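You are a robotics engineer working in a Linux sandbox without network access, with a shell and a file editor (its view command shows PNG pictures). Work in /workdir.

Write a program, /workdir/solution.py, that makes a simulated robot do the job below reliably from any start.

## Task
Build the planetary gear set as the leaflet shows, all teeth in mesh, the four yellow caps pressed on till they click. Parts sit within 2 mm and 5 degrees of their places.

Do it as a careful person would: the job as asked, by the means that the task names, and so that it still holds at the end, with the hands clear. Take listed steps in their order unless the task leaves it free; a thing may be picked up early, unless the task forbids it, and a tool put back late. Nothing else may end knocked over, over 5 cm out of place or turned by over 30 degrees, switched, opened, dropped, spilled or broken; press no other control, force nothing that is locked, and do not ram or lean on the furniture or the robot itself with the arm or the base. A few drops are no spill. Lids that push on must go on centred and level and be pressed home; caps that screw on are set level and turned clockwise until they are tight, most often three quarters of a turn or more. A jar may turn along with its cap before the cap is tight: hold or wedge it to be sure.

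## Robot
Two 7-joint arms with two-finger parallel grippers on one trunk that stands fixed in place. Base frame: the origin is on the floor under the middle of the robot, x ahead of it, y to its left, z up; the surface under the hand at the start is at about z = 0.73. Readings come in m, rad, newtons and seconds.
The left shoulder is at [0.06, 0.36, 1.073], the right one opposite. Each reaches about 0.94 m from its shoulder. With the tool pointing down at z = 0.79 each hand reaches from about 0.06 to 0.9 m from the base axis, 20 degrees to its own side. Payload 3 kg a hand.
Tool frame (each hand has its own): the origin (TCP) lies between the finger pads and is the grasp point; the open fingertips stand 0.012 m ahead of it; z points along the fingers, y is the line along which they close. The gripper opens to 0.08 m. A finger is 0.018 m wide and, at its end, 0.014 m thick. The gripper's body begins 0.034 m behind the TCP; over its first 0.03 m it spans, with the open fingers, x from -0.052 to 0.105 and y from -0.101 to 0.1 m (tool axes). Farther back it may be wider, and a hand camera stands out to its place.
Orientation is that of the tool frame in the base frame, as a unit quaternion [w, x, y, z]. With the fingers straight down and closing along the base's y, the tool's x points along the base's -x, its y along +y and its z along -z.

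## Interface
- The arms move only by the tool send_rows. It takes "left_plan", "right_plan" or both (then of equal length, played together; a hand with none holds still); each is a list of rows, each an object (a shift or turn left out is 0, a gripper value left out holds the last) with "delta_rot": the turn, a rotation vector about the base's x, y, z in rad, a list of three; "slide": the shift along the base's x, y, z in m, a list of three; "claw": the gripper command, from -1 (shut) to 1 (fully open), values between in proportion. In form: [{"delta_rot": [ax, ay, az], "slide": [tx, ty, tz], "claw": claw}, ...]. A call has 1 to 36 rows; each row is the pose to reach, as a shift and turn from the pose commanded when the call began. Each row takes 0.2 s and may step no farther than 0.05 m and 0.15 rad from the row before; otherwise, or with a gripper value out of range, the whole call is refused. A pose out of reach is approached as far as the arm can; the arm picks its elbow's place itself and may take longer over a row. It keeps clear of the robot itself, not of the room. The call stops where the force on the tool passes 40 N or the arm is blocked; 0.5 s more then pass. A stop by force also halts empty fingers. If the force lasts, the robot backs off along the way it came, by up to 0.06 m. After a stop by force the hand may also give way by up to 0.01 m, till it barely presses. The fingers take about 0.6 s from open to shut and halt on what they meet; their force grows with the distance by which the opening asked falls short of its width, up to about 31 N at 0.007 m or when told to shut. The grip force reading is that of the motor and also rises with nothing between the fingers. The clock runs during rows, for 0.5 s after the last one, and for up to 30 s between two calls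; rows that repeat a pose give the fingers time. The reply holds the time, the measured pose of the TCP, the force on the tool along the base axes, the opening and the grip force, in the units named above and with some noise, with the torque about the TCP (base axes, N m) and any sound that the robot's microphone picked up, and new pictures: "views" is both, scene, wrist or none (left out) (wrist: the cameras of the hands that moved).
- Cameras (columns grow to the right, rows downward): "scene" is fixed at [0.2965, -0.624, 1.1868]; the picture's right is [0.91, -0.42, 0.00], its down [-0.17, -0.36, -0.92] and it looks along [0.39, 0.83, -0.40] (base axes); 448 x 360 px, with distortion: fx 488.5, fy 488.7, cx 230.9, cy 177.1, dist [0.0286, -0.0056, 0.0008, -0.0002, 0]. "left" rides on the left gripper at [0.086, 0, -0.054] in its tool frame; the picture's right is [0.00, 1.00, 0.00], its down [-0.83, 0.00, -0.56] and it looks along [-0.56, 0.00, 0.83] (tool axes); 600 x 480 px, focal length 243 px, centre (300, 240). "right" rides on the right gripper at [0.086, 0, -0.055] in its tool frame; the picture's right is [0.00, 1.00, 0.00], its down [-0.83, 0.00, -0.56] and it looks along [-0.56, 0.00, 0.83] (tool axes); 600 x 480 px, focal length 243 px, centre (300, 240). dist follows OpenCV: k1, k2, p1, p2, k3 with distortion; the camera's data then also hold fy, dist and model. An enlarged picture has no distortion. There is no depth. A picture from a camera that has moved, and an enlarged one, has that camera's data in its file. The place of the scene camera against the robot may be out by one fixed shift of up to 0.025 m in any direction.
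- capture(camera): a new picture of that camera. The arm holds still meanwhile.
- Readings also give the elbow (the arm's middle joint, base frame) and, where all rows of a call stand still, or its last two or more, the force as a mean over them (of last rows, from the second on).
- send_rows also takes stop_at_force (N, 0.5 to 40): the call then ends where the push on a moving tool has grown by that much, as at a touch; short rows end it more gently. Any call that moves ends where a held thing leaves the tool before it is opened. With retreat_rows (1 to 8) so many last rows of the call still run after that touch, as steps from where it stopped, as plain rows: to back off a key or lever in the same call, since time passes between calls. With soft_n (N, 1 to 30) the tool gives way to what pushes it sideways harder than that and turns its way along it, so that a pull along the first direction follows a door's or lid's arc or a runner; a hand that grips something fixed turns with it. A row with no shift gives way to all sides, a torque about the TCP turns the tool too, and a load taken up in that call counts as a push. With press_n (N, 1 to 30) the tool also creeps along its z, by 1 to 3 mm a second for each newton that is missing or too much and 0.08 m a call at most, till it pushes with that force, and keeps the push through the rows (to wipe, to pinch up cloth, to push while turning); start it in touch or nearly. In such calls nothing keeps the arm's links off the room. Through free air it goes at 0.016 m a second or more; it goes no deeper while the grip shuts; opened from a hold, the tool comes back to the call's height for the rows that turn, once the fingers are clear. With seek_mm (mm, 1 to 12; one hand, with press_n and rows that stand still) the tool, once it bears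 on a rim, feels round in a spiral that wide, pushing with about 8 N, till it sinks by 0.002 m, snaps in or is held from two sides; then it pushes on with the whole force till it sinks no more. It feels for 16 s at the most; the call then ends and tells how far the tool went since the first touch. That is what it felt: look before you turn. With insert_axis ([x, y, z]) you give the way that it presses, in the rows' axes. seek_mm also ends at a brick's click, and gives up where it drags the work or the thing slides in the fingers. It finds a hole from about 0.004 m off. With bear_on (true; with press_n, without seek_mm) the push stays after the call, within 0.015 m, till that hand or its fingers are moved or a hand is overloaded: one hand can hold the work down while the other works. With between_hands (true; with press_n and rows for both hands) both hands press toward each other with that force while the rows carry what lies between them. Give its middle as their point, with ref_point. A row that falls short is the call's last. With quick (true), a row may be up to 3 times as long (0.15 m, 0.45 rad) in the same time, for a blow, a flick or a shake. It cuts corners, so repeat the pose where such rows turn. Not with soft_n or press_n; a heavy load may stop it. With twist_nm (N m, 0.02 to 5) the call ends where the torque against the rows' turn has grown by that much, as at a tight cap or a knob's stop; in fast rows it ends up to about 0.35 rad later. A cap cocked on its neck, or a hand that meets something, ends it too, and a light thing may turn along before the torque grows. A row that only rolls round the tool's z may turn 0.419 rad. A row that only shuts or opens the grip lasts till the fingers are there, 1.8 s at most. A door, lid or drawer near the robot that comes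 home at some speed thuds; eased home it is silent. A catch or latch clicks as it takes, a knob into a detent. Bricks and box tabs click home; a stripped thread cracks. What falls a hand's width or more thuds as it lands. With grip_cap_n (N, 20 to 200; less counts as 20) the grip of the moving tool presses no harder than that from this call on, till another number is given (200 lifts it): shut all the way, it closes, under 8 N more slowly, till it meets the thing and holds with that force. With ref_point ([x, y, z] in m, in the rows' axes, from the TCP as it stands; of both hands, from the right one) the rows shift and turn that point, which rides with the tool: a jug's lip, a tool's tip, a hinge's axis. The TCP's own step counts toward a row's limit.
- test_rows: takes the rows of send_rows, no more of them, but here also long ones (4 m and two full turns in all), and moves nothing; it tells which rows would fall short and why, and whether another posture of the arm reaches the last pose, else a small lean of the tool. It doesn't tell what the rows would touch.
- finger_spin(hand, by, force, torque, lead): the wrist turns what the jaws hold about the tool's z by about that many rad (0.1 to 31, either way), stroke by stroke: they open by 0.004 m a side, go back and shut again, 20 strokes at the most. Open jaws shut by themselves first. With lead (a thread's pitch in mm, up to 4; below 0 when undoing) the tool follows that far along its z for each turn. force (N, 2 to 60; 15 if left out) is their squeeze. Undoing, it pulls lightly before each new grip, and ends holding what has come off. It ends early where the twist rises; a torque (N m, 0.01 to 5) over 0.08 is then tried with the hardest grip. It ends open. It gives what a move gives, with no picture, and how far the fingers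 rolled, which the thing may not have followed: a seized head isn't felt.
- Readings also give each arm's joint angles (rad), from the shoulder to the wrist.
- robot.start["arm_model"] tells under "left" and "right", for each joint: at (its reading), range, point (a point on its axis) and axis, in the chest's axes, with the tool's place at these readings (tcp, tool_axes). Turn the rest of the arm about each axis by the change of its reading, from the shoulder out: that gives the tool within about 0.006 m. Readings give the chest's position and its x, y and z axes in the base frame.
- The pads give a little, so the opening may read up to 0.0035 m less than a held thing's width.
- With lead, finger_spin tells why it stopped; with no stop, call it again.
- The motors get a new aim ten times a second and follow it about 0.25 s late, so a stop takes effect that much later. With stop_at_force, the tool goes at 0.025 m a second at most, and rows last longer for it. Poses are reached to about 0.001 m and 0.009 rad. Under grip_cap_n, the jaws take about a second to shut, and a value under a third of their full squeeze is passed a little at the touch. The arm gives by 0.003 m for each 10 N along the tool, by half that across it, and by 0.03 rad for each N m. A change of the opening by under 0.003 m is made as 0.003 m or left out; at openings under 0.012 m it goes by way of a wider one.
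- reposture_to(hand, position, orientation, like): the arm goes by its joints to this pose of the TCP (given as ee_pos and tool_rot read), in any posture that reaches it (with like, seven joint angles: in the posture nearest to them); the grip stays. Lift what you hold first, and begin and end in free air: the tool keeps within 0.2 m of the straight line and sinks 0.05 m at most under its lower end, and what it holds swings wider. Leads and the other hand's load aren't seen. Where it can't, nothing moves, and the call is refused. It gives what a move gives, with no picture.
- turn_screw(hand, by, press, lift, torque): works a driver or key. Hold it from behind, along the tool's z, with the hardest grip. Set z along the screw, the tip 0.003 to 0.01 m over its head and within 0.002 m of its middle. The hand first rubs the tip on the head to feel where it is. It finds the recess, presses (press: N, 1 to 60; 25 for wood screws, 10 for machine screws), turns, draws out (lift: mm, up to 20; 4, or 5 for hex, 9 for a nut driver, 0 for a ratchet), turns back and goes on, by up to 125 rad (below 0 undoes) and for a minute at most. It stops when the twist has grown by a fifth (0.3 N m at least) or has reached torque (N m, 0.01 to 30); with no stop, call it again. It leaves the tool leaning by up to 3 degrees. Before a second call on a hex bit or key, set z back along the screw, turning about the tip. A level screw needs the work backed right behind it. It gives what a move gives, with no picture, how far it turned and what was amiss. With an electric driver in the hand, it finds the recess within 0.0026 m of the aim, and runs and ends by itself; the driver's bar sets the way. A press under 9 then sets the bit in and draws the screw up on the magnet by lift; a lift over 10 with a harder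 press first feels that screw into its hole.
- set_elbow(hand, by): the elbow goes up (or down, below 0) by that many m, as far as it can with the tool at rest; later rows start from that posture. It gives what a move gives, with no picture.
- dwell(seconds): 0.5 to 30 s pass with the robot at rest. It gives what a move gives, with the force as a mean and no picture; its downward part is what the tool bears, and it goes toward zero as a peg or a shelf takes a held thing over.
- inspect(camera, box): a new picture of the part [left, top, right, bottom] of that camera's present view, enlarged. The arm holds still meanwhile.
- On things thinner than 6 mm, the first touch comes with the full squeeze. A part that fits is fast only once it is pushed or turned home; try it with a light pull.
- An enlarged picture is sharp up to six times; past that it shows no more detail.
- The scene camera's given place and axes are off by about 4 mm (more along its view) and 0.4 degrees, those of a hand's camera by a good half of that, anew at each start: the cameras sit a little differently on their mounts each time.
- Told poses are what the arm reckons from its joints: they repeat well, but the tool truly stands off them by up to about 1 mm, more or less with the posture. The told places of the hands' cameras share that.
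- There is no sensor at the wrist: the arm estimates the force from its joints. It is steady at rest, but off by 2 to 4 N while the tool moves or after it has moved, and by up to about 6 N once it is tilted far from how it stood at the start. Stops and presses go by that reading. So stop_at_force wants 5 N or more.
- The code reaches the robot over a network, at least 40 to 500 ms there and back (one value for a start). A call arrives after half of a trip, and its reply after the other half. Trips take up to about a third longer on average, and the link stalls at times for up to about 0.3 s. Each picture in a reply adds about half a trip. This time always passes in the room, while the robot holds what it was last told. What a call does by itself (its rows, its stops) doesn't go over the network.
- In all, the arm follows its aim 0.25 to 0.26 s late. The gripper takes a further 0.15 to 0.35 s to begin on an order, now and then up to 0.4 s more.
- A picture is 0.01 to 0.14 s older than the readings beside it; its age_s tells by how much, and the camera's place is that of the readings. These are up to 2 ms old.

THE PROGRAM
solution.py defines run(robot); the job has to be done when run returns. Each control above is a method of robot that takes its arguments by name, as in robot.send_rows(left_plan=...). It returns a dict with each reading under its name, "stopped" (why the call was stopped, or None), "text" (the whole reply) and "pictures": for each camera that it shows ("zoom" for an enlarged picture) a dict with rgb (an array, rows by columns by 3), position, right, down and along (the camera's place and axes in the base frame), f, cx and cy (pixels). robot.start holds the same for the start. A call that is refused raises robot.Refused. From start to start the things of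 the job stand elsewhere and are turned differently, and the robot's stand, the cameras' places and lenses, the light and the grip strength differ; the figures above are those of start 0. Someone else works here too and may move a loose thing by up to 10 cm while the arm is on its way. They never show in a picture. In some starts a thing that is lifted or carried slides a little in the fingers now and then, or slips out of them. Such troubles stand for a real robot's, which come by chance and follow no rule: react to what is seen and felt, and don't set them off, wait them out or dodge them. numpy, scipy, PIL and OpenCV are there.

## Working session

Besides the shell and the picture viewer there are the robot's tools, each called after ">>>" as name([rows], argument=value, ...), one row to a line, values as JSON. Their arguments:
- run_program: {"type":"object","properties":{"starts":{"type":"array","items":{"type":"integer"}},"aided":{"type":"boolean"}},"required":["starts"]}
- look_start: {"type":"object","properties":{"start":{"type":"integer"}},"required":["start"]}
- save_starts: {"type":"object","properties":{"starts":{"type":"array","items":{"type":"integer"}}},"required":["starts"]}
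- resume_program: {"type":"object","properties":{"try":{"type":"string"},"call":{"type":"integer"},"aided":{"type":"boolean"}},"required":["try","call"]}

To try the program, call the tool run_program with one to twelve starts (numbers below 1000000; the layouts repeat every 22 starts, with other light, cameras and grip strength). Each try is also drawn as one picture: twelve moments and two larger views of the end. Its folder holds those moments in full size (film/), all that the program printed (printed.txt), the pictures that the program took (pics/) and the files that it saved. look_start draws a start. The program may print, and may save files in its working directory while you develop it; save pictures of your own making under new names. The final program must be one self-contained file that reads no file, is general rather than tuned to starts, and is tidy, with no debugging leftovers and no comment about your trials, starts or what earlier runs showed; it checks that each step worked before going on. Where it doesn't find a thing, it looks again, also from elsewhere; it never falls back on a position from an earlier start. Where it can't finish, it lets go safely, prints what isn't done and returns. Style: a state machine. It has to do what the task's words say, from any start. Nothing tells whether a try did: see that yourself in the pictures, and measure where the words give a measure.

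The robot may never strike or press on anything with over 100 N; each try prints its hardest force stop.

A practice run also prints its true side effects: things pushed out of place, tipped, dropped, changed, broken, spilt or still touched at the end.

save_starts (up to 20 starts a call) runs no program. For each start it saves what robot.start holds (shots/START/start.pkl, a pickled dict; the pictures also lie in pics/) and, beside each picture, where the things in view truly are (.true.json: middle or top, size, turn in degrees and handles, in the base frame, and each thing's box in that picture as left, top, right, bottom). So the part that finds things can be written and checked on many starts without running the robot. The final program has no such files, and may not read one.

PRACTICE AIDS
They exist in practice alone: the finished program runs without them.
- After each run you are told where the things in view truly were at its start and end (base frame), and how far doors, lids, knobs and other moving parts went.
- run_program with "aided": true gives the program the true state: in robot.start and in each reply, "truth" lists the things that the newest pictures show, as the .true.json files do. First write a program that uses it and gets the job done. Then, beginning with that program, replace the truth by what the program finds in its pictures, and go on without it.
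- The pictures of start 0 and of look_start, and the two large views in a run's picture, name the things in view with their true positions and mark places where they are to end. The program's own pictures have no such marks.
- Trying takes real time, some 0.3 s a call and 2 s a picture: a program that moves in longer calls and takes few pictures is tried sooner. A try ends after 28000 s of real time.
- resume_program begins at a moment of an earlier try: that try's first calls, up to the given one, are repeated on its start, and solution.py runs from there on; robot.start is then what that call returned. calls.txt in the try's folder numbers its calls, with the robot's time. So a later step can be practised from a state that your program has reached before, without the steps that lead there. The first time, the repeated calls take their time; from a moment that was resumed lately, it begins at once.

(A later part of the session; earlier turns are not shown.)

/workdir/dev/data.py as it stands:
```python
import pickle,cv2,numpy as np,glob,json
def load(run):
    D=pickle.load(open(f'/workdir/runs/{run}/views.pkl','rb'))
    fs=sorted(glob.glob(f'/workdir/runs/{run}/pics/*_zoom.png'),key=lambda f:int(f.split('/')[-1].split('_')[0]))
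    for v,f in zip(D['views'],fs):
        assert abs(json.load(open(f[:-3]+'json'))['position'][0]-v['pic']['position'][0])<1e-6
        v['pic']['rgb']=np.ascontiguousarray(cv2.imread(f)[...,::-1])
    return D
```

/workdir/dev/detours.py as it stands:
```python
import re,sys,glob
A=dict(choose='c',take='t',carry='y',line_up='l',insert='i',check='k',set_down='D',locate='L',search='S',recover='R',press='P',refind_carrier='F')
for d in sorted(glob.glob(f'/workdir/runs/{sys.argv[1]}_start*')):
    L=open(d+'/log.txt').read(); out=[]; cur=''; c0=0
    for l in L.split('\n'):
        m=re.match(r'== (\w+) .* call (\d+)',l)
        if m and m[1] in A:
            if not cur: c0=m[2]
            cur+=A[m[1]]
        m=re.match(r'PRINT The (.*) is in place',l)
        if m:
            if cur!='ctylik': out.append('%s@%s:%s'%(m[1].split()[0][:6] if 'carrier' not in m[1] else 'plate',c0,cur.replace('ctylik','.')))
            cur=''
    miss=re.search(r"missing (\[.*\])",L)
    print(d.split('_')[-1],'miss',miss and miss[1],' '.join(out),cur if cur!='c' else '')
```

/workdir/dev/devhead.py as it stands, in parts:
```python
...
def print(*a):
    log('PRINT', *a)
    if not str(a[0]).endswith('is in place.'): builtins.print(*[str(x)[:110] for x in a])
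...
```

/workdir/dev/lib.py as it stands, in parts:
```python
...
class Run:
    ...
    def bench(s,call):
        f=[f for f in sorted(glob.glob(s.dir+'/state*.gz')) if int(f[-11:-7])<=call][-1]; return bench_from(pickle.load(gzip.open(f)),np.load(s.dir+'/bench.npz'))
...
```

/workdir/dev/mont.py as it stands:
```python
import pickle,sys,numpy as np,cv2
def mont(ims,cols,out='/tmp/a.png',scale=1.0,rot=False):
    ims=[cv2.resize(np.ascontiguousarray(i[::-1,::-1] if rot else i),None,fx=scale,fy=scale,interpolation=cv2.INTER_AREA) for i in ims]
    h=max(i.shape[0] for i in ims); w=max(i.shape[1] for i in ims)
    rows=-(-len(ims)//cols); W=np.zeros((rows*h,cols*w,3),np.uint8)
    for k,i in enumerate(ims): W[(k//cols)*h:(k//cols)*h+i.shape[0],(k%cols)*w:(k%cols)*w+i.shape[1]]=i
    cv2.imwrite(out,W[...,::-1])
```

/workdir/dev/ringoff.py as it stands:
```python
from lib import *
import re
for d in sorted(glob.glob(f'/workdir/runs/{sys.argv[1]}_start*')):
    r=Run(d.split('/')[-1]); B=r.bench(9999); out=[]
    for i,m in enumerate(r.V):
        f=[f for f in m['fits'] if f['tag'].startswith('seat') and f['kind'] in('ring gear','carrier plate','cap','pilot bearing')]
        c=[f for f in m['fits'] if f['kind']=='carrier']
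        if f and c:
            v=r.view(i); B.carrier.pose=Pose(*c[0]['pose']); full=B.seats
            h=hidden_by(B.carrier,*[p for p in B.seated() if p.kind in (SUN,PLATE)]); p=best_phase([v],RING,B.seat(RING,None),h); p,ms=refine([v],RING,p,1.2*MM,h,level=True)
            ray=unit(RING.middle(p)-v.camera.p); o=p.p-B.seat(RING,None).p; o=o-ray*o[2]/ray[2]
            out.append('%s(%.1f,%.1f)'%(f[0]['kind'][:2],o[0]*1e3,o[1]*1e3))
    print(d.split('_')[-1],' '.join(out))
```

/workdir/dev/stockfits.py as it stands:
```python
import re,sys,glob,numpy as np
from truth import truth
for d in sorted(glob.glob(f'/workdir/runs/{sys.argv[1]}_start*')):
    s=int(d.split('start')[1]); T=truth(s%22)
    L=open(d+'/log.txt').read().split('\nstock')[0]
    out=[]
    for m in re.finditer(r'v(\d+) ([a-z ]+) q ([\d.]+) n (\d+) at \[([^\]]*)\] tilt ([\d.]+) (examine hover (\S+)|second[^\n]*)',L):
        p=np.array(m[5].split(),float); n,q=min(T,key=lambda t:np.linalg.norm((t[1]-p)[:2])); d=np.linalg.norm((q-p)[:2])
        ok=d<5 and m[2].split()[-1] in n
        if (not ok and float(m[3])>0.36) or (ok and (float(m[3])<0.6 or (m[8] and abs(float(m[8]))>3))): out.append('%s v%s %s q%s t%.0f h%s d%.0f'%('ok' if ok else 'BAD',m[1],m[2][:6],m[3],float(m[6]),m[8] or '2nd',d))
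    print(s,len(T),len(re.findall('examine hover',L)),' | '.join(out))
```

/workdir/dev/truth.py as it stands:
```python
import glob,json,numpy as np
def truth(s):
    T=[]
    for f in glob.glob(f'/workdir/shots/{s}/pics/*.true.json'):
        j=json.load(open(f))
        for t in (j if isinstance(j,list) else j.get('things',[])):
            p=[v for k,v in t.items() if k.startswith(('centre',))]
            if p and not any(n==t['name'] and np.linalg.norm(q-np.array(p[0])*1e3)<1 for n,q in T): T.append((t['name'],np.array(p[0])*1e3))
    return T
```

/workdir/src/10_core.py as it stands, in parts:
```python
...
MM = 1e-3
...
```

View /tmp/a.png

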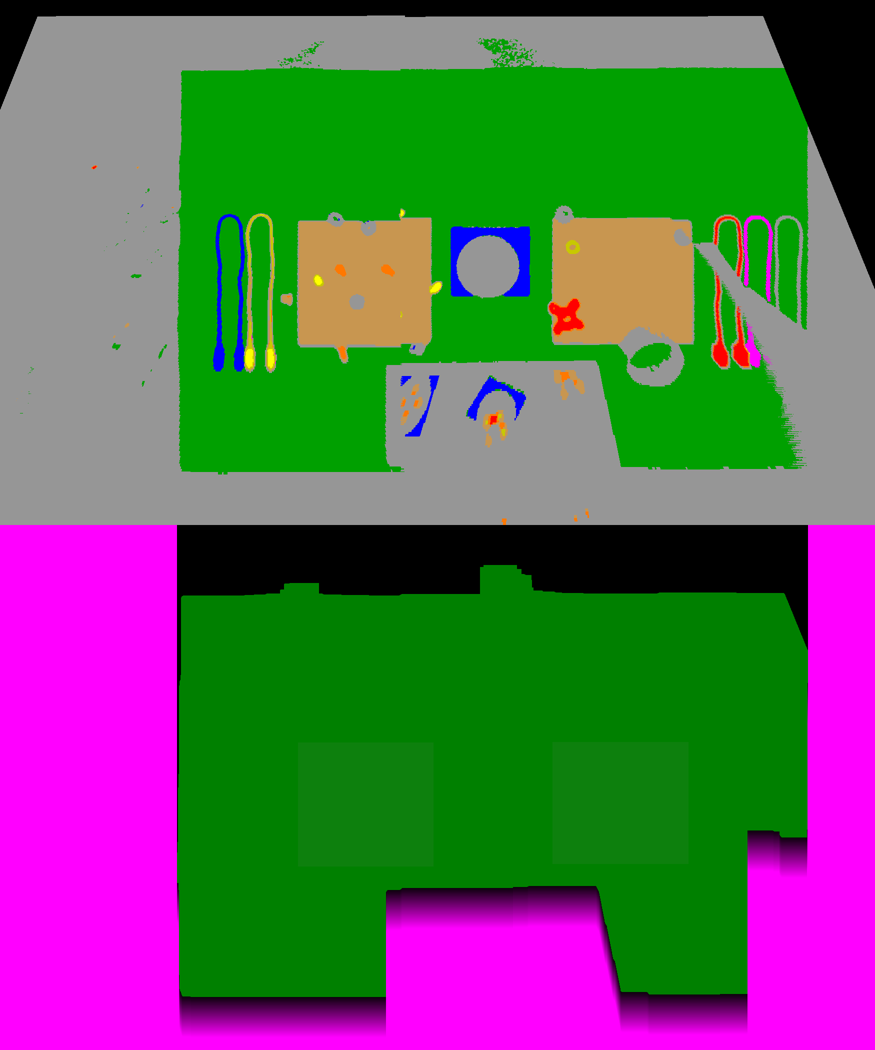

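```bash
cd /workdir; cat > dev/t11.py <<'E'
from lib import *
for d in sorted(glob.glob('/workdir/runs/01[1-4]*')):
    try: Z=np.load(d+'/bench.npz')
    except Exception as e: print(d,'none'); continue
    top=Z['top']; cols=np.flatnonzero(top.any(axis=0)); g=Z['ground']
    S=pickle.load(gzip.open(sorted(glob.glob(d+'/state*.gz'))[-1]))
    j=[json.load(open(d+'/pics/000_%s.json'%s)) for s in('left','right')]
    print(d.split('/')[-1], 'y %.2f %.2f'%(cols[0]*MM-.8,cols[-1]*MM-.8),'carrier',np.array(S['carrier'][0])[:2], 'cams', [np.round(k.get('position'),2) for k in j])
E
cd dev; python3 t11.py; cd ..; python3 dev/detours.py 014
```

```text
011_start0 y -0.48 0.82 carrier [0.71 0.18] cams [array([0.43, 0.35, 1.11]), array([ 0.44, -0.09,  1.08])]
011_start1 y -0.56 0.72 carrier [0.67 0.09] cams [array([0.45, 0.22, 1.12]), array([ 0.38, -0.22,  1.09])]
011_start10 y -0.63 0.66 carrier [0.67 0.04] cams [array([0.57, 0.21, 1.05]), array([ 0.37, -0.26,  1.08])]
011_start13 y -0.66 0.61 carrier [ 0.74 -0.03] cams [array([0.51, 0.12, 1.13]), array([ 0.47, -0.33,  1.14])]
011_start4 y -0.59 0.72 carrier [0.73 0.08] cams [array([0.46, 0.26, 1.05]), array([ 0.41, -0.27,  1.07])]
011_start5 y -0.64 0.61 carrier [ 0.62 -0.01] cams [array([0.52, 0.2 , 1.06]), array([ 0.43, -0.36,  1.1 ])]
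011_start6 y -0.49 0.76 carrier [0.72 0.13] cams [array([0.43, 0.19, 1.07]), array([ 0.47, -0.19,  1.05])]
011_start7 y -0.58 0.71 carrier [0.68 0.07] cams [array([0.43, 0.21, 1.11]), array([ 0.39, -0.23,  1.07])]
start22 miss [] planet@235:ctDL. cap@418:ctDL. pilot@479:ctyRLS. 
start26 miss [] sun@141:ctDLctRLctyRLSctDL. planet@369:ctDL. ring@406:ctRL. cap@521:ctDLctDL. pilot@581:ctDL. 
start27 miss [] sun@142:ctyRLS. bush@223:ctDL. bush@263:ctDLctDL. plate@412:ctyRL. cap@488:ctLS. cap@520:ctDL. 
start28 miss [] sun@145:ctDL. planet@266:ctDLctLS. planet@359:ctDL. cap@498:ctDL. 
start33 miss [] bush@205:ctylyDL. bush@248:ctDL. planet@290:ctLS. planet@327:ctDRL. cap@512:ctDLctDL. pilot@570:ctyRLS. 
start35 miss [] cap@429:ctDLctDL. 
start36 miss [] planet@275:ctyRLS. 
start38 miss [] planet@273:ctyRLS. planet@314:ctDL. 
start39 miss [] bush@166:ctLS. bush@243:ctDL. planet@305:ctDRL. planet@357:ctDL. cap@498:ctDLctDLctDL. 
start40 miss None  Traceback (most recent call last):
  File "/workdir/dev/t11.py", line 6, in <module>
    S=pickle.load(gzip.open(sorted(glob.glob(d+'/state*.gz'))[-1]))
                            ~~~~~~~~~~~~~~~~~~~~~~~~~~~~~~~~~^^^^
IndexError: list index out of range
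```

```bash
cd /workdir; ls shots | tr '\n' ' '; cat dev/data.py; cat > dev/t11.py <<'E'
from lib import *
for d in sorted(glob.glob('/workdir/runs/01[2-4]*')):
    try: Z=np.load(d+'/bench.npz'); S=pickle.load(gzip.open(sorted(glob.glob(d+'/state*.gz'))[-1]))
    except Exception as e: print(d,'none'); continue
    top=Z['top']; cols=np.flatnonzero(top.any(axis=0)); g=Z['ground']
    print(d.split('/')[-1], 'y %.2f %.2f'%(cols[0]*MM-.8,cols[-1]*MM-.8),'carrier',np.array(S['carrier'][0])[:2])
E
cd dev; python3 t11.py
```

```text
0 1 10 11 12 13 14 15 16 17 18 19 2 3 4 5 6 7 8 9 import pickle,cv2,numpy as np,glob,json
def load(run):
    D=pickle.load(open(f'/workdir/runs/{run}/views.pkl','rb'))
    fs=sorted(glob.glob(f'/workdir/runs/{run}/pics/*_zoom.png'),key=lambda f:int(f.split('/')[-1].split('_')[0]))
    for v,f in zip(D['views'],fs):
        assert abs(json.load(open(f[:-3]+'json'))['position'][0]-v['pic']['position'][0])<1e-6
        v['pic']['rgb']=np.ascontiguousarray(cv2.imread(f)[...,::-1])
    return D
/workdir/runs/012_start7 none
013_start1 y -0.55 0.71 carrier [0.67 0.08]
013_start10 y -0.63 0.67 carrier [0.67 0.04]
013_start12 y -0.56 0.71 carrier [0.62 0.09]
013_start15 y -0.60 0.71 carrier [0.65 0.06]
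013_start19 y -0.47 0.81 carrier [0.67 0.21]
013_start2 y -0.61 0.66 carrier [0.67 0.03]
013_start3 y -0.50 0.76 carrier [0.58 0.13]
013_start7 y -0.55 0.71 carrier [0.68 0.07]
013_start8 y -0.57 0.71 carrier [0.66 0.08]
013_start9 y -0.61 0.66 carrier [0.69 0.04]
014_start22 y -0.47 0.81 carrier [0.71 0.18]
014_start26 y -0.55 0.71 carrier [0.72 0.08]
014_start27 y -0.66 0.61 carrier [ 0.62 -0.01]
014_start28 y -0.49 0.76 carrier [0.72 0.13]
014_start33 y -0.54 0.71 carrier [0.62 0.09]
014_start35 y -0.67 0.61 carrier [ 0.74 -0.03]
014_start36 y -0.60 0.66 carrier [0.59 0.03]
014_start38 y -0.60 0.66 carrier [0.61 0.01]
014_start39 y -0.59 0.71 carrier [0.67 0.09]
/workdir/runs/014_start40 none
```

```bash
cd /workdir; cat src/10_core.py src/50_hand.py src/55_plan.py src/90_main.py
```

```text
import contextlib
import copy
import dataclasses
import functools

import cv2
import numpy as np
from scipy.spatial import ConvexHull
from scipy.spatial.transform import Rotation

MM = 1e-3
UP = np.array([0.0, 0.0, 1.0])
DOWN = np.diag([-1.0, 1.0, -1.0])   # the tool with its fingers straight down
TABLE = 0.73
BOARD = TABLE + 9 * MM
rad, deg = np.radians, np.degrees


# ---------------------------------------------------------------- frames

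def unit(v):
    v = np.asarray(v, float)
    return v / np.maximum(np.linalg.norm(v, axis=-1, keepdims=True), 1e-12)


def turn(rotvec):
    return Rotation.from_rotvec(np.asarray(rotvec, float)).as_matrix()


def rotvec(matrix):
    return Rotation.from_matrix(matrix).as_rotvec()


def turn_between(a, b):
    """The shortest turn, as a rotation vector, that takes direction a to b."""
    axis = np.cross(a, b)
    if np.linalg.norm(axis) < 1e-9:
        return np.zeros(3) if np.dot(a, b) > 0 else np.pi * unit(np.cross(a, [0.6, 0.8, 0.1]))
    return unit(axis) * np.arctan2(np.linalg.norm(axis), np.dot(a, b))


def heading(angle):
    return np.array([np.cos(angle), np.sin(angle), 0.0])


def span(a, b, step):
    """Values from a to b, both included, at most a step apart."""
    return np.linspace(a, b, 1 + int(np.ceil(abs(b - a) / step - 1e-9)))


def lattice(*axes):
    """Every combination of the values on the axes, one to a row."""
    return np.stack(np.meshgrid(*axes, indexing='ij'), axis=-1).reshape(-1, len(axes)).astype(float)


def wrap(angle, period=2 * np.pi):
    return (angle + period / 2) % period - period / 2


class Pose:
    """A rigid placement: p is the origin, the columns of R are the axes."""

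    def __init__(self, p=(0, 0, 0), R=None):
        self.p = np.array(p, float)
        self.R = np.eye(3) if R is None else np.array(R, float)

    def __matmul__(self, other):
        return Pose(self.p + self.R @ other.p, self.R @ other.R)

    def __call__(self, points):
        return np.asarray(points, float) @ self.R.T + self.p

    def inv(self):
        return Pose(-self.R.T @ self.p, self.R.T)

    def local(self, points):
        return (np.asarray(points, float) - self.p) @ self.R

    def shifted(self, by):
        return Pose(self.p + by, self.R)

    def turned(self, by, about):
        R = turn(by)
        return Pose(about + R @ (self.p - about), R @ self.R)

    @property
    def axis(self):
        return self.R[:, 2]

    @property
    def tilt(self):
        return float(np.arccos(np.clip(self.R[2, 2], -1, 1)))

    @property
    def yaw(self):
        return float(np.arctan2(self.R[1, 0], self.R[0, 0]))


# ---------------------------------------------------------------- the hand, and where it can be

def block_points(x, y, z, step):
    """Points on the faces of a block that is given by its extents in mm."""
    points = lattice(span(*x, step), span(*y, step), span(*z, step))
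    return points[((points == points.min(axis=0)) | (points == points.max(axis=0))).any(axis=1)] * MM


FINGER = np.vstack([block_points((-9, 9), (0, 14), (0, 12), 6), block_points((-9, 9), (2, 20), (-14, -7), 7),
                    block_points((-10, 10), (10, 26), (-28, -21), 8)])
BODY = np.vstack([block_points((-18, 18), (-101, 101), (-34, -34), 9),
                  block_points((-23, 23), (-101, 101), (-100, -60), 25),
                  block_points((-52, -29), (-27, 27), (-81, -45), 12),
                  lattice([74, 93], [-14, 0, 14], [-62]) * MM, lattice([88, 93], [-14, 0, 14], [-49]) * MM,
                  lattice([105], [-14, 0, 14], [-67]) * MM, lattice([40, 55], [0], [-78]) * MM,
                  block_points((-45, 45), (-88, 45), (-150, -108), 45),
                  block_points((-60, 60), (-60, 60), (-260, -190), 70)])
WIDE_OPEN = 0.08
UPPER_ARM, FOREARM = 0.3265, 0.3925
WRIST, WRIST_OFFSET = 0.207, 0.088   # how far the wrist is behind the TCP, and off the tool's axis
SHOULDERS = {'left': np.array([0.06, 0.36, 1.073]), 'right': np.array([0.06, -0.36, 1.073])}
YAW_MIDDLE = {'left': rad(-45), 'right': rad(45)}   # the middle of the wrist's range, from the arm's direction


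def finger_points(gap):
    finger = FINGER + [0, gap / 2, 0]
    return np.vstack([finger, finger * [1, -1, 1]])


def tool_axes(yaw, pitch=0.0):
    """The tool turned about the vertical and leaning so that, for a pitch over 0, its camera comes down."""
    return turn(np.multiply.outer(yaw, UP)) @ turn(np.multiply.outer(pitch, [0, -1, 0])) @ DOWN


def lean_and_yaw(R):
    """Splits tool axes into a lean from the vertical (a rotation vector) and a turn about it."""
    z = R[..., 2]
    lean = unit(np.cross(-UP, z)) * np.arccos(np.clip(-z[..., 2:], -1, 1))
    x = np.einsum('...ji,...j->...i', turn(lean), R[..., 0])
    return lean, np.arctan2(-x[..., 1], -x[..., 0])


def bearing_of(side, p):
    return np.arctan2(p[..., 1] - SHOULDERS[side][1], p[..., 0] - SHOULDERS[side][0])


def wrist_turn(side, p, R):
    """How far the tool is turned from the arm's direction, counted the way that the wrist can go."""
    return wrap(lean_and_yaw(R)[1] - bearing_of(side, p) - YAW_MIDDLE[side]) + YAW_MIDDLE[side]


def posture_cost(side, p, R):
    """How awkward tool poses are for the arm: infinite where they are out of reach."""
    z = R[..., 2]
    arm = p - WRIST * z - SHOULDERS[side]
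    arm -= WRIST_OFFSET * unit(arm - z * np.sum(arm * z, axis=-1, keepdims=True))
    length, outward = np.linalg.norm(arm, axis=-1), np.sum(z[..., :2] * unit(arm[..., :2]), axis=-1)
    slack = UPPER_ARM + FOREARM - length
    at_wrist = np.arccos(np.clip((length ** 2 + FOREARM ** 2 - UPPER_ARM ** 2) / (2 * length * FOREARM), -1, 1))
    bent_back = at_wrist + rad(12) - np.arcsin(arm[..., 2] / length) - np.arctan2(-z[..., 2], outward)
    twist = wrist_turn(side, p, R)
    across = np.maximum(-p[..., 1] * np.sign(SHOULDERS[side][1]) - 0.05, 0)
    cost = (0.6 * np.clip(1 - slack / 0.03, 0, 2) ** 2 + 0.4 * (twist / rad(120)) ** 2 + 0.5 * outward.clip(max=0) ** 2
            + np.minimum((across / 0.12) ** 2, 1.5) + (bent_back.clip(0) / rad(25)) ** 2)
    reached = (slack > 3 * MM) & (bent_back < rad(27)) & (np.abs(twist - YAW_MIDDLE[side]) < rad(150))
    return np.where(reached, cost, np.inf)


def fingers_hide(points, view):
    """Which of the points lie behind the fingers or the hand's body."""
    points, eye, gap = view.tool.local(points), view.tool.local(view.camera.p), view.gap
    x, y, z = np.moveaxis(points + (eye - points) * span(0.01, 0.9, 0.015)[:, None, None], -1, 0)
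    flare = np.clip(-z - 5 * MM, 0, 12 * MM)
    finger = (np.abs(y) > gap / 2 + 0.8 * flare + 0.3 * MM) & (np.abs(y) < gap / 2 + 16 * MM + flare)
    return (finger & (np.abs(x) < 10 * MM) & (z < 12.5 * MM) | (np.abs(x) < 20 * MM) & (z < -33 * MM)).any(axis=0)


def hidden_by(*things):
    """A test for the points that the hand, or any of these reliefs and parts, hides in a view."""
    return lambda points, view: np.any([fingers_hide(points, view)] + [thing.hides(points, view) for thing in things], 0)
# ---------------------------------------------------------------- planning how to take and set down a part

LEANS = rad(np.arange(-50, 31, 5))   # pitches of the tool at which it can work on the table
SEATING_PLAY, PARKING_PLAY = 2.5 * MM, 4.5 * MM   # how far each finger draws back to let go


def remaining_tilt(kind, held, leans):
    """The tilt that a held part has when the tool is pitched by each of the leans."""
    upward = -np.sin(leans) * held.axis[0] - np.cos(leans) * held.axis[2]
    return np.arccos(np.clip(np.abs(upward) if kind.two_sided else upward, -1, 1))


def tilt_cost(tilt):
    """What remains to be done for a part that is let go at this tilt: it tips upright, lies down or stays."""
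    return np.interp(deg(tilt), [0, 15, 28, 45, 75, 90, 105, 120, 135, 180], [0, 0.2, 1, 4, 4, 4, 4.4, 5.5, 8, 8])


class Hold:
    """One way to pinch a part: its pose in the tool's frame, its width there, and the widest that the fingers pass."""

    GRIP, RELEASE = 0.0, 1   # the opening that is asked for to hold the part, and which way it changes to let go

    def __init__(self, kind, pose, width, widest, cost):
        self.pose, self.width, self.widest, self.cost = pose, width, widest, cost
        self.pitch = np.arccos(np.clip(-pose.axis[2], -1, 1))   # of the tool, when the part is upright
        self.parking_cost = 3.5 + tilt_cost(remaining_tilt(kind, pose, LEANS)).min()

    def opening(self, play, passing=True):
        """An opening with this play on each side: of all that the fingers pass, or just of what they hold."""
        return max((self.widest if passing else self.width) + 2 * play, 12.5 * MM)

    def reads_as(self, gap):
        return -3.6 * MM < gap - self.width < 2 * MM

    def is_empty(self, gap):
        return abs(gap - self.GRIP) < 2.5 * MM

    def loosened(self, gap, wanted):
        """The wanted opening, or one that surely frees the part if that is too near the present one."""
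        return gap + self.RELEASE * max(self.RELEASE * (wanted - gap), 4 * MM)


class SpreadHold(Hold):
    """The backs of the fingers press outward in a part's bore, so that a heavy ring hangs from its middle."""

    GRIP, RELEASE = WIDE_OPEN, -1

    def opening(self, play, passing=True):
        return self.width - 2 * (play + MM)


def holds_by_band(kind, band):
    length = band.high - band.low
    pad = lattice(span(-10.5, 10.5, 3), [0], span(-10, 13.5, 3)) * MM
    for pitch, across, depth in lattice(np.arange(-175, 181, 5), [-6, -3, 0, 3, 6], np.arange(2, 13, 1.5)):
        R = turn([0, rad(pitch), 0]) @ DOWN
        pose = Pose([across * MM, 0, depth * MM] - R[:, 2] * (band.low + band.high) / 2, R)
        x, _, z = pose(np.outer(np.linspace(band.low, band.high, 21), UP)).T
        contact = length * np.mean((np.abs(x) < 8 * MM) & (z > -5 * MM) & (z < 11.5 * MM))
        x, _, z = pose.local(pad).T
        on_wider_piece = band.radius < 0.9 * kind.radius and np.any((z > 0) & (z < band.low) & (abs(x) < kind.radius))
        if contact > min(0.6 * length, 4.5 * MM) and not on_wider_piece and rad(abs(pitch) - 55) < kind.max_tilt:
            widest = kind.radius if abs(pitch) > 35 and kind.max_tilt > np.pi / 2 else band.radius
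            cost = band.cost + 2 * max(0, 1 - contact / min(length, 11 * MM)) + 0.4 * (across / 6) ** 2
            yield Hold(kind, pose, 2 * band.radius, 2 * widest, cost)


def holds_by_ends(kind):
    for sign, across, depth in lattice([-1, 1], [-8, -4, 0, 4, 8], [4, 6, 8, 10, 12]):
        pose = kind.with_middle(np.array([across, 0, depth]) * MM, turn([sign * np.pi / 2, 0, 0]))
        yield Hold(kind, pose, kind.height, kind.height, 0.5 + (across / 8) ** 2 + (max(depth - 5, 0) / 6) ** 2)


def holds_in_ring():
    """The fingertips end just over the teeth, inside the collar."""
    for pitch, short in lattice(rad(np.arange(-20, 21, 5)), [0, 3]):
        R = turn([0, pitch, 0]) @ DOWN
        depth = (7.5 + short + 9 * abs(np.sin(pitch))) * MM
        yield SpreadHold(RING, Pose(UP * depth - R[:, 2] * 24 * MM, R), 68 * MM, 68 * MM, 0.3 * short + 4 * abs(pitch))


@functools.lru_cache(maxsize=None)
def holds_of(kind):
    if kind is RING:
        return list(holds_in_ring())
    holds = [hold for band in kind.bands for hold in holds_by_band(kind, band)]
    return holds + (list(holds_by_ends(kind)) if kind.max_tilt >= np.pi / 2 else [])


def tools_around(target, spins, held):
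    """Tool poses (origins, axes) that put a held part at the target, for each spin about the part's axis."""
    R = target.R @ turn(np.outer(spins, UP)) @ held.R.T
    return target.p - R @ held.p, R


def way_in(R):
    """The direction, as nearly upward as may be, from which open fingers come without touching the part."""
    closing = R[..., 1]
    return unit(UP - closing * closing[..., 2:])


def crowding(relief, p, R, gap, approach=()):
    """How far hand poses must rise to be clear of the relief, and a cost for how close they come to it."""
    fingers = finger_points(gap)
    rise = np.maximum(0.8 * MM - relief.clearance(p, R, fingers, 1 * MM),
                      1.5 * MM - relief.clearance(p, R, BODY, 4 * MM)).clip(0)
    cost = np.full(len(p), np.inf)
    near = rise < 7 * MM
    p, R = p[near] + np.outer(rise[near], UP), R[near]
    close = relief.clearance(p, R, fingers, 2 * MM)
    cost[near] = (0.3 * (close < 2 * MM) + 0.5 * (close < 0) + 0.3 * (relief.clearance(p, R, fingers, 5 * MM) < 0)
                  + 0.5 * (relief.clearance(p, R, BODY, 12 * MM) < 0))
    for back in approach:
        cost[near] += np.where(relief.clearance(p + back * way_in(R), R, fingers, 1 * MM) < 0.8 * MM, np.inf, 0)
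    return rise, cost


@dataclasses.dataclass
class Option:
    """A pose for one hand, with its opening and what it costs."""
    cost: float
    side: str
    tool: Pose
    gap: float = WIDE_OPEN
    rise: float = 0.0       # how far above the pose the hand has to let go
    hold: Hold = None
    spin: float = 0.0
    direct: bool = False    # whether a grasp leads straight on to the part's seat

    def resembles(self, other):
        return (self.side == other.side and np.trace(self.tool.R.T @ other.tool.R) > 2.85
                and np.linalg.norm(self.tool.p - other.tool.p) < 0.1)


def ranked(cost, side, p, R, gap=WIDE_OPEN, rise=None):
    return [Option(cost[i], side, Pose(p[i], R[i]), gap, 0.0 if rise is None else rise[i])
            for i in np.argsort(cost) if np.isfinite(cost[i])]


def grasp_options(side, part, relief):
    """All the ways in which this hand can take the part where it lies."""
    kind, target = part.kind, part.pose
    if kind is PLATE:
        spins = rad(np.arange(0, 360, 15))
    else:
        level = np.cross(UP, target.axis) if np.sin(target.tilt) > 0.035 else np.cross(UP, target.p - SHOULDERS[side])
        spins = rad(np.arange(0, 360, 10)) + np.arctan2(-level @ target.R[:, 0], level @ target.R[:, 1])
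    holds, found = [], []
    for hold in holds_of(kind):
        p, R = tools_around(target, spins, hold.pose)
        fits = (R[:, 2, 0] > -np.sin(rad(36))) & (R[:, 2, 2] < -np.cos(rad(53))) & (np.abs(R[:, 2, 1]) < 0.4)
        holds += [hold] * fits.sum()
        found.append((spins[fits], p[fits], R[fits]))
    spin, p, R = (np.concatenate(column) for column in zip(*found))
    cost = posture_cost(side, p, R) + [hold.cost for hold in holds] + 8 * R[:, 2, 1] ** 2 + 0.6 * R[:, 2, 0] ** 2
    options = []
    for play, extra in ((3.5 * MM, 0), (2 * MM, 0.6)):
        gaps = np.array([hold.opening(play) for hold in holds])
        for gap in np.unique(gaps):
            index = np.flatnonzero((gaps == gap) & np.isfinite(cost))
            index = index[relief.clearance(p[index], R[index], finger_points(gap)[::7], 1 * MM) > 0]
            rise, crowded = crowding(relief, p[index], R[index], gap, (6 * MM, 15 * MM))
            clear = (rise == 0) & np.isfinite(crowded)
            options += [Option(cost[i] + extra + c, side, Pose(p[i], R[i]), gap, hold=holds[i], spin=spin[i])
                        for i, c in zip(index[clear], crowded[clear])]
    return options


def seating_options(side, kind, held, gap, seat, relief):
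    """All the ways in which this hand can put the held part on its seat and open to the gap, the best first."""
    pitch = np.arccos(np.clip(-held.axis[2], -1, 1))
    if pitch > rad(27):
        return []
    spins = rad(np.arange(0, 360, 7.5)) - np.arctan2(held.R[1, 0], held.R[1, 1])
    p, R = tools_around(seat, np.arange(4) * np.pi / 2 if kind is PLATE else spins, held)
    rise, crowded = crowding(relief, p, R, gap)
    cost = posture_cost(side, p, R) + crowded + (1 if kind is CAP else 0.15) * rise / MM + (pitch / rad(13)) ** 2
    return ranked(np.where((rise > 1.5 * MM) & (kind is CAP), np.inf, cost), side, p, R, gap, rise)


def parking_options(side, kind, held, gap, spot, relief):
    """All the ways in which this hand can put the held part down at the spot, the best first."""
    fine = span(LEANS[0], LEANS[-1], rad(1))
    leans = np.unique([*LEANS, fine[np.argmin(remaining_tilt(kind, held, fine))]])
    lean, yaw = lattice(leans, rad(np.arange(0, 360, 15))).T
    R = tool_axes(yaw, lean)
    p = spot - R @ kind.middle(held)
    p[:, 2] = spot[2] - (held(kind.outline) @ R[:, 2].T).min(axis=0)
    rise, crowded = crowding(relief, p, R, gap)
    cost = (posture_cost(side, p, R) + crowded + 0.4 * rise / MM + 0.3 * lean ** 2
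            + tilt_cost(remaining_tilt(kind, held, lean)))
    return ranked(cost, side, p, R, gap, rise)


def plans_for(part, seat, relief):
    """Grasps of the part. Each leads on to the seat, or else to the table for a better grasp."""
    plans = []
    for side in SHOULDERS:
        seating_cost = {}
        for grasp in grasp_options(side, part, relief):
            hold, spin = grasp.hold, round(grasp.spin % (np.pi / 2), 3) if part.kind is PLATE else 0.0
            if (hold, spin) not in seating_cost:
                held, gap = hold.pose @ Pose(R=turn(UP * -spin)), hold.opening(SEATING_PLAY, passing=False)
                seatings = seating_options(side, part.kind, held, gap, seat.shifted(-UP * 0.7 * MM), relief)
                seating_cost[hold, spin] = seatings[0].cost if seatings else np.inf
            grasp.direct = seating_cost[hold, spin] < hold.parking_cost
            grasp.cost += min(seating_cost[hold, spin], hold.parking_cost)
            plans.append(grasp)
    return plans


def view_options(arm, point, distance, relief, yaws=None, pitches=(-15, 0, 15, 30), angles=(12, 25, 38), avoid=()):
    """Poses from which the hand's camera sees the point steeply, from about the distance and not as in `avoid`."""
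    if yaws is None:
        yaws = bearing_of(arm.side, point) + rad(np.arange(-120, 121, 30))
    yaw, pitch, angle, factor = lattice(yaws, rad(pitches), rad(angles), [1, 1.2, 1.45, 1.75, 2.1]).T
    R = tool_axes(yaw, pitch)
    ray = R[:, :, 2] * np.cos(angle)[:, None] - R[:, :, 0] * np.sin(angle)[:, None]
    p = point - ray * (distance * factor)[:, None] - R @ arm.mount.p
    cost = (posture_cost(arm.side, p, R) + ((pitch + angle) / rad(40)) ** 2 + 3 * np.log(factor) + pitch ** 2
            + 0.1 * np.abs(wrap(yaw - lean_and_yaw(arm.pose.R)[1])))
    for earlier in avoid:
        cost += 3 * np.exp(-np.sum((ray - unit(point - earlier)) ** 2, axis=1) / 0.15)
    cost[relief.clearance(p, R, arm.hand_points(WIDE_OPEN), 10 * MM) < 15 * MM] = np.inf
    return ranked(cost, arm.side, p, R)


def run(robot):
    robot = dev_robot(robot)  #dev
    job = Job(robot)
    try:
        job.run(dev_start(job) or job.look_around)  #dev
        return  #dev
        job.run(job.look_around)
    except (GiveUp, robot.Refused) as reason:
        seats = [kind for kind, _ in job.bench.seats]
        undone = ['%d x %s' % (kind.count - seats.count(kind), kind.name)
                  for kind in LEAFLET_ORDER if seats.count(kind) < kind.count]
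        print('Not finished: %s. Not in place: %s.' % (reason, ', '.join(undone)))
        job.stop_safely()
    finally: dev_end()  #dev
```

```bash
cd /workdir; grep -n "Trouble" runs/014_start*/log.txt | cut -c1-150; grep -n -B14 -A22 "did not close on the ring" runs/014_start26/log.txt | cut -c1-220
```

```text
runs/014_start22/log.txt:703:PRINT Trouble: stopped in row 8 (left hand): the held thing left the tool; the commanded pose is now the measured one
runs/014_start26/log.txt:157:PRINT Trouble: the sun gear has left the fingers
runs/014_start26/log.txt:177:PRINT Trouble: stopped in row 8 (left hand): the held thing left the tool; the commanded pose is now the measured one
runs/014_start26/log.txt:545:PRINT Trouble: the fingers did not close on the ring gear as planned
runs/014_start27/log.txt:138:PRINT Trouble: stopped in row 5 (left hand): the held thing left the tool; the commanded pose is now the measured one
runs/014_start27/log.txt:565:PRINT Trouble: stopped in row 4 (left hand): the held thing left the tool; the commanded pose is now the measured one
runs/014_start33/log.txt:420:PRINT Trouble: stopped in row 1 (right hand): the held thing left the tool; the commanded pose is now the measured one
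runs/014_start33/log.txt:812:PRINT Trouble: stopped in row 4 (left hand): the held thing left the tool; the commanded pose is now the measured one
runs/014_start36/log.txt:364:PRINT Trouble: stopped in row 7 (right hand): the held thing left the tool; the commanded pose is now the measured one
runs/014_start38/log.txt:365:PRINT Trouble: stopped in row 11 (right hand): the held thing left the tool; the commanded pose is now the measured one
runs/014_start39/log.txt:394:PRINT Trouble: stopped in row 1 (right hand): the held thing left the tool; the commanded pose is now the measured one
531-== check planet gear 2 call 405 t 604.3 rt 827
532-   v107 carrier q 0.60 n 1106 at [725.   78.7 770.4] tilt 0.0 carrier moved [-0.04  0.05  0.49] 0.04
533-   mesh -1 (28)
534-   v107 planet gear q 0.70 n 110 at [695.8  84.2 773.5] tilt 0.9 seat off [ 0.35 -0.22  0.1 ] height 0.68
535-PRINT The planet gear is in place.
536-== choose planet gear 2 call 406 t 604.3 rt 828
537- #408 l t608 p [606.  409.9 801.7] e [ 0.8 -1.   0.8] 0.3 F [-1.2, -1.2, -2.1] gap 36.2/0N el 3/383 j -0.1,0.5,0.0   
538-   plan left cost 0.3 direct True tilt 1 pitch 0 held [ 0.   0.  31.5] lean -1 roll -0 twist -0 gap 59.0
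539-== take ring gear None call 408 t 608.4 rt 832
540- #409 l t610 p [605.9 410.5 801.5] e [-0.1  0.6 -0.2] 0.1 F [-1.3, -1.3, -1.9] gap 59.3/0N el 3/383 j -0.1,0.5,0.0   
541-   v108 ring gear q 0.56 n 755 at [605.3 410.6 754.1] tilt 0.1 pregrasp shift [ 0.25 -0.07 -0.16]
542- #411 l t611 p [605.3 411.2 790. ] e [-0.2  0.4 -0.7] 0.5 F [0.0, -1.5, -0.1] gap 59.3/0N el 5/386 j -0.1,0.5,0.0   
543- #412 l t613 p [605.6 410.9 770.9] e [0.1 0.2 0.2] 0.2 F [-0.1, 0.2, 2.0] gap 59.3/0N el 4/386 j -0.1,0.6,0.0 stop_at_force  
544- #413 l t618 p [605.6 410.9 770.9] e [0. 0. 0.] 0.0 F [-0.1, 0.4, 1.9] gap 70.1/0N el 4/386 j -0.1,0.6,0.0   
545:PRINT Trouble: the fingers did not close on the ring gear as planned
546-== recover ring gear None call 413 t 618.5 rt 842
547- #414 l t620 p [605.6 410.9 770.9] e [0. 0. 0.] 0.0 F [-0.3, 0.5, 1.4] gap 60.1/0N el 4/386 j -0.1,0.6,0.0   
548- #415 l t621 p [605.6 410.9 810.7] e [ 0.  -0.3 -0.2] 0.0 F [-1.1, -0.4, -0.9] gap 60.1/0N el 3/383 j -0.1,0.5,0.0   
549-== locate ring gear None call 415 t 621.3 rt 845
550- #417 l t623 p [653.5 415.1 868.2] e [-0.1 -0.1  0.2] 0.2 F [-0.3, -1.1, -0.6] gap 60.1/0N el 3/382 j -0.1,0.4,0.0   
551-   examine [605.33 410.58 754.06] ring gear [(0.46, 9, np.float64(-11.5)), (0.39, 5, np.float64(-8.5)), (0.59, 1, np.float64(-0.6))]
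552-   v109 ring gear q 0.59 n 740 at [605.  409.9 754.2] tilt 0.6 examine hover -0.3 support 1.06
553-== choose ring gear None call 418 t 622.7 rt 849
554- #420 l t626 p [605.6 411.  800.6] e [ 0.5  0.9 -0.2] 0.4 F [-0.8, -2.0, 1.4] gap 60.1/0N el -11/369 j -0.0,0.5,-0.1   
555-   plan left cost 0.3 direct True tilt 1 pitch 0 held [ 0.   0.  31.5] lean -1 roll -0 twist 30 gap 59.0
556-== take ring gear None call 420 t 626.0 rt 851
557- #421 l t627 p [605.8 410.9 801. ] e [ 0.2 -0.1  0.4] 0.2 F [-0.7, -2.0, 1.3] gap 60.1/0N el -11/369 j -0.0,0.5,-0.1   
558-   v110 ring gear q 0.57 n 762 at [605.4 410.1 754.1] tilt 0.1 pregrasp shift [ 0.41  0.14 -0.09]
559- #423 l t628 p [604.9 410.3 790. ] e [-0.6  0.1 -0.7] 0.1 F [-1.8, -1.1, 0.4] gap 60.1/0N el -10/371 j -0.0,0.5,-0.1   
560- #424 l t630 p [606.2 410.8 771.2] e [0.7 0.6 0.5] 0.1 F [-0.6, -0.9, 0.2] gap 60.1/0N el -10/372 j -0.0,0.6,-0.1 stop_at_force  
561- #425 l t636 p [605.7 410.5 770.9] e [-0.5 -0.3 -0.3] 0.0 F [-1.2, 0.0, -0.5] gap 69.5/0N el -10/372 j -0.0,0.6,-0.1   
562- #426 l t637 p [605.3 410.1 789.3] e [-0.4 -0.4 -1.6] 0.0 F [-0.3, -1.1, -6.6] gap 69.5/0N el -10/371 j -0.0,0.5,-0.1   
563-   v111 ring gear q 0.56 n 621 at [605.6 409.5 772.3] tilt 0.2 held moved [ 0.79  0.26 -0.05] 0.2
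564-== carry ring gear None call 427 t 636.9 rt 866
565- #429 l t641 p [725.7  80.2 847.5] e [0.6 1.1 0.4] 0.3 F [-1.9, -0.6, -4.0] gap 69.5/0N el 35/281 j 0.2,0.8,0.3   
566-== line_up ring gear None call 429 t 640.9 rt 870
567-   v112 ring gear q 0.52 n 619 at [725.2  79.7 830. ] tilt 0.5 held moved [-0.02 -0.13 -0.15] 0.2
```

```bash
cd /workdir/dev; python3 ringoff.py 014; python3 stockfits.py 014 | tail -30
```

```text
start22 ri(0.6,0.5) ca(0.6,0.5) ca(0.4,0.6) ca(0.4,0.7) ca(0.5,0.6) ca(0.5,0.6) pi(0.4,0.7)
start26 ri(0.1,-0.2) ca(0.2,-0.3) ca(-0.0,-0.2) ca(0.0,-0.3) ca(0.0,-0.3) ca(-0.1,-0.2) pi(-0.0,-0.1)
start27 ri(0.5,0.5) ca(0.5,0.7) ca(0.2,0.6) ca(0.3,0.6) ca(0.3,0.7) ca(0.4,0.6) pi(0.3,0.7)
start28 ri(0.6,-0.1) ca(0.6,-0.1) ca(0.5,0.0) ca(0.6,-0.1) ca(0.5,-0.0) ca(0.5,-0.0) pi(0.5,0.1)
start33 ri(0.4,0.4) ca(0.4,0.5) ca(0.2,0.4) ca(0.3,0.5) ca(0.3,0.4) ca(0.3,0.5) pi(0.3,0.7)
start35 ri(0.3,0.3) ca(0.3,0.4) ca(0.1,0.5) ca(0.1,0.5) ca(0.2,0.4) ca(0.2,0.5) pi(0.3,0.6)
start36 ri(-0.2,0.4) ca(-0.1,0.4) ca(-0.0,0.4) ca(-0.4,0.5) ca(-0.2,0.6) ca(-0.2,0.5) ca(-0.3,0.5) pi(-0.3,0.6)
start38 ri(-0.6,-0.9) ca(-0.7,-0.9) ca(-0.8,-0.8) ca(-0.9,-0.8) ca(-0.8,-0.8) ca(-0.9,-0.8) pi(-0.9,-0.7)
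start39 ri(0.0,0.2) ca(0.0,0.2) ca(-0.3,0.3) ca(-0.1,0.1) ca(-0.2,0.1) ca(-0.1,0.2) pi(-0.2,0.3)
22 16 17 ok v33 thrust q0.71 t2 h7.6 d1 | BAD v34 cap q0.81 t0 h0.3 d43 | BAD v37 cap q0.76 t0 h-0.3 d70
26 16 17 ok v21 ring g q0.59 t1 h-0.3 d0 | ok v33 thrust q0.71 t3 h7.3 d1 | BAD v35 cap q0.84 t0 h0.2 d96 | BAD v36 cap q0.83 t0 h-0.1 d65
27 16 18 ok v21 ring g q0.56 t1 h-0.3 d1 | ok v33 thrust q0.82 t1 h7.9 d2 | BAD v35 cap q0.81 t0 h0.5 d88 | BAD v37 cap q0.67 t91 h0.6 d128 | BAD v38 cap q0.78 t90 h0.6 d128
28 16 19 ok v26 planet q0.42 t28 h2.0 d0 | ok v27 planet q0.57 t32 h0.8 d0 | ok v35 thrust q0.76 t2 h7.4 d1 | BAD v37 cap q0.83 t0 h-0.1 d56 | BAD v39 cap q0.89 t1 h0.6 d84
33 16 20 ok v21 ring g q0.52 t9 h-0.1 d1 | ok v22 ring g q0.49 t9 h-0.1 d1 | ok v24 sun ge q0.59 t22 h0.6 d0 | ok v27 planet q0.59 t0 h0.7 d1 | ok v35 thrust q0.55 t2 h8.2 d0 | ok v36 thrust q0.76 t0 h8.0 d0 | BAD v37 cap q0.80 t0 h-0.3 d56 | BAD v38 cap q0.80 t0 h0.2 d45
35 16 25 ok v25 planet q0.50 t0 h1.3 d1 | ok v26 planet q0.56 t1 h0.3 d1 | ok v27 planet q0.53 t28 h1.3 d1 | ok v28 planet q0.58 t28 h1.1 d1 | ok v29 planet q0.54 t0 h1.2 d1 | ok v31 planet q0.52 t0 h1.5 d1 | ok v32 planet q0.54 t0 h0.6 d1 | ok v34 bush q0.55 t0 h0.4 d1 | ok v36 bush q0.59 t0 h-0.0 d1 | ok v38 thrust q0.73 t3 h7.2 d1 | BAD v41 cap q0.71 t0 h0.1 d55 | BAD v42 cap q0.69 t0 h0.1 d43 | BAD v43 cap q0.71 t0 h0.1 d43
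36 16 18 ok v21 ring g q0.56 t1 h-0.3 d0 | ok v24 planet q0.58 t0 h1.2 d1 | ok v33 thrust q0.65 t1 h7.6 d0 | ok v34 thrust q0.75 t0 h7.6 d1 | BAD v36 cap q0.81 t0 h0.3 d48 | BAD v37 cap q0.79 t0 h0.3 d106
38 16 17 ok v26 planet q0.59 t0 h1.4 d1 | ok v32 bush q0.59 t0 h0.1 d2 | ok v33 thrust q0.72 t2 h7.9 d1 | BAD v34 cap q0.79 t0 h-0.2 d65 | BAD v35 cap q0.81 t0 h-0.3 d41
39 16 17 ok v21 ring g q0.59 t8 h-0.3 d0 | ok v33 thrust q0.70 t2 h7.4 d0 | BAD v35 cap q0.76 t0 h-0.1 d46 | BAD v36 cap q0.82 t0 h0.3 d66
40 16 0 Traceback (most recent call last):
  File "/workdir/dev/ringoff.py", line 4, in <module>
    r=Run(d.split('/')[-1]); B=r.bench(9999); out=[]
                               ~~~~~~~^^^^^^
  File "/workdir/dev/lib.py", line 40, in bench
    f=[f for f in sorted(glob.glob(s.dir+'/state*.gz')) if int(f[-11:-7])<=call][-1]; return bench_from(pickle.load(gzip.open(f)),np.load(s.dir+'/bench.npz'))
      ~~~~~~~~~~~~~~~~~~~~~~~~~~~~~~~~~~~~~~~~~~~~~~~~~~~~~~~~~~~~~~~~~~~~~~~~~~^^^^
IndexError: list index out of range
```

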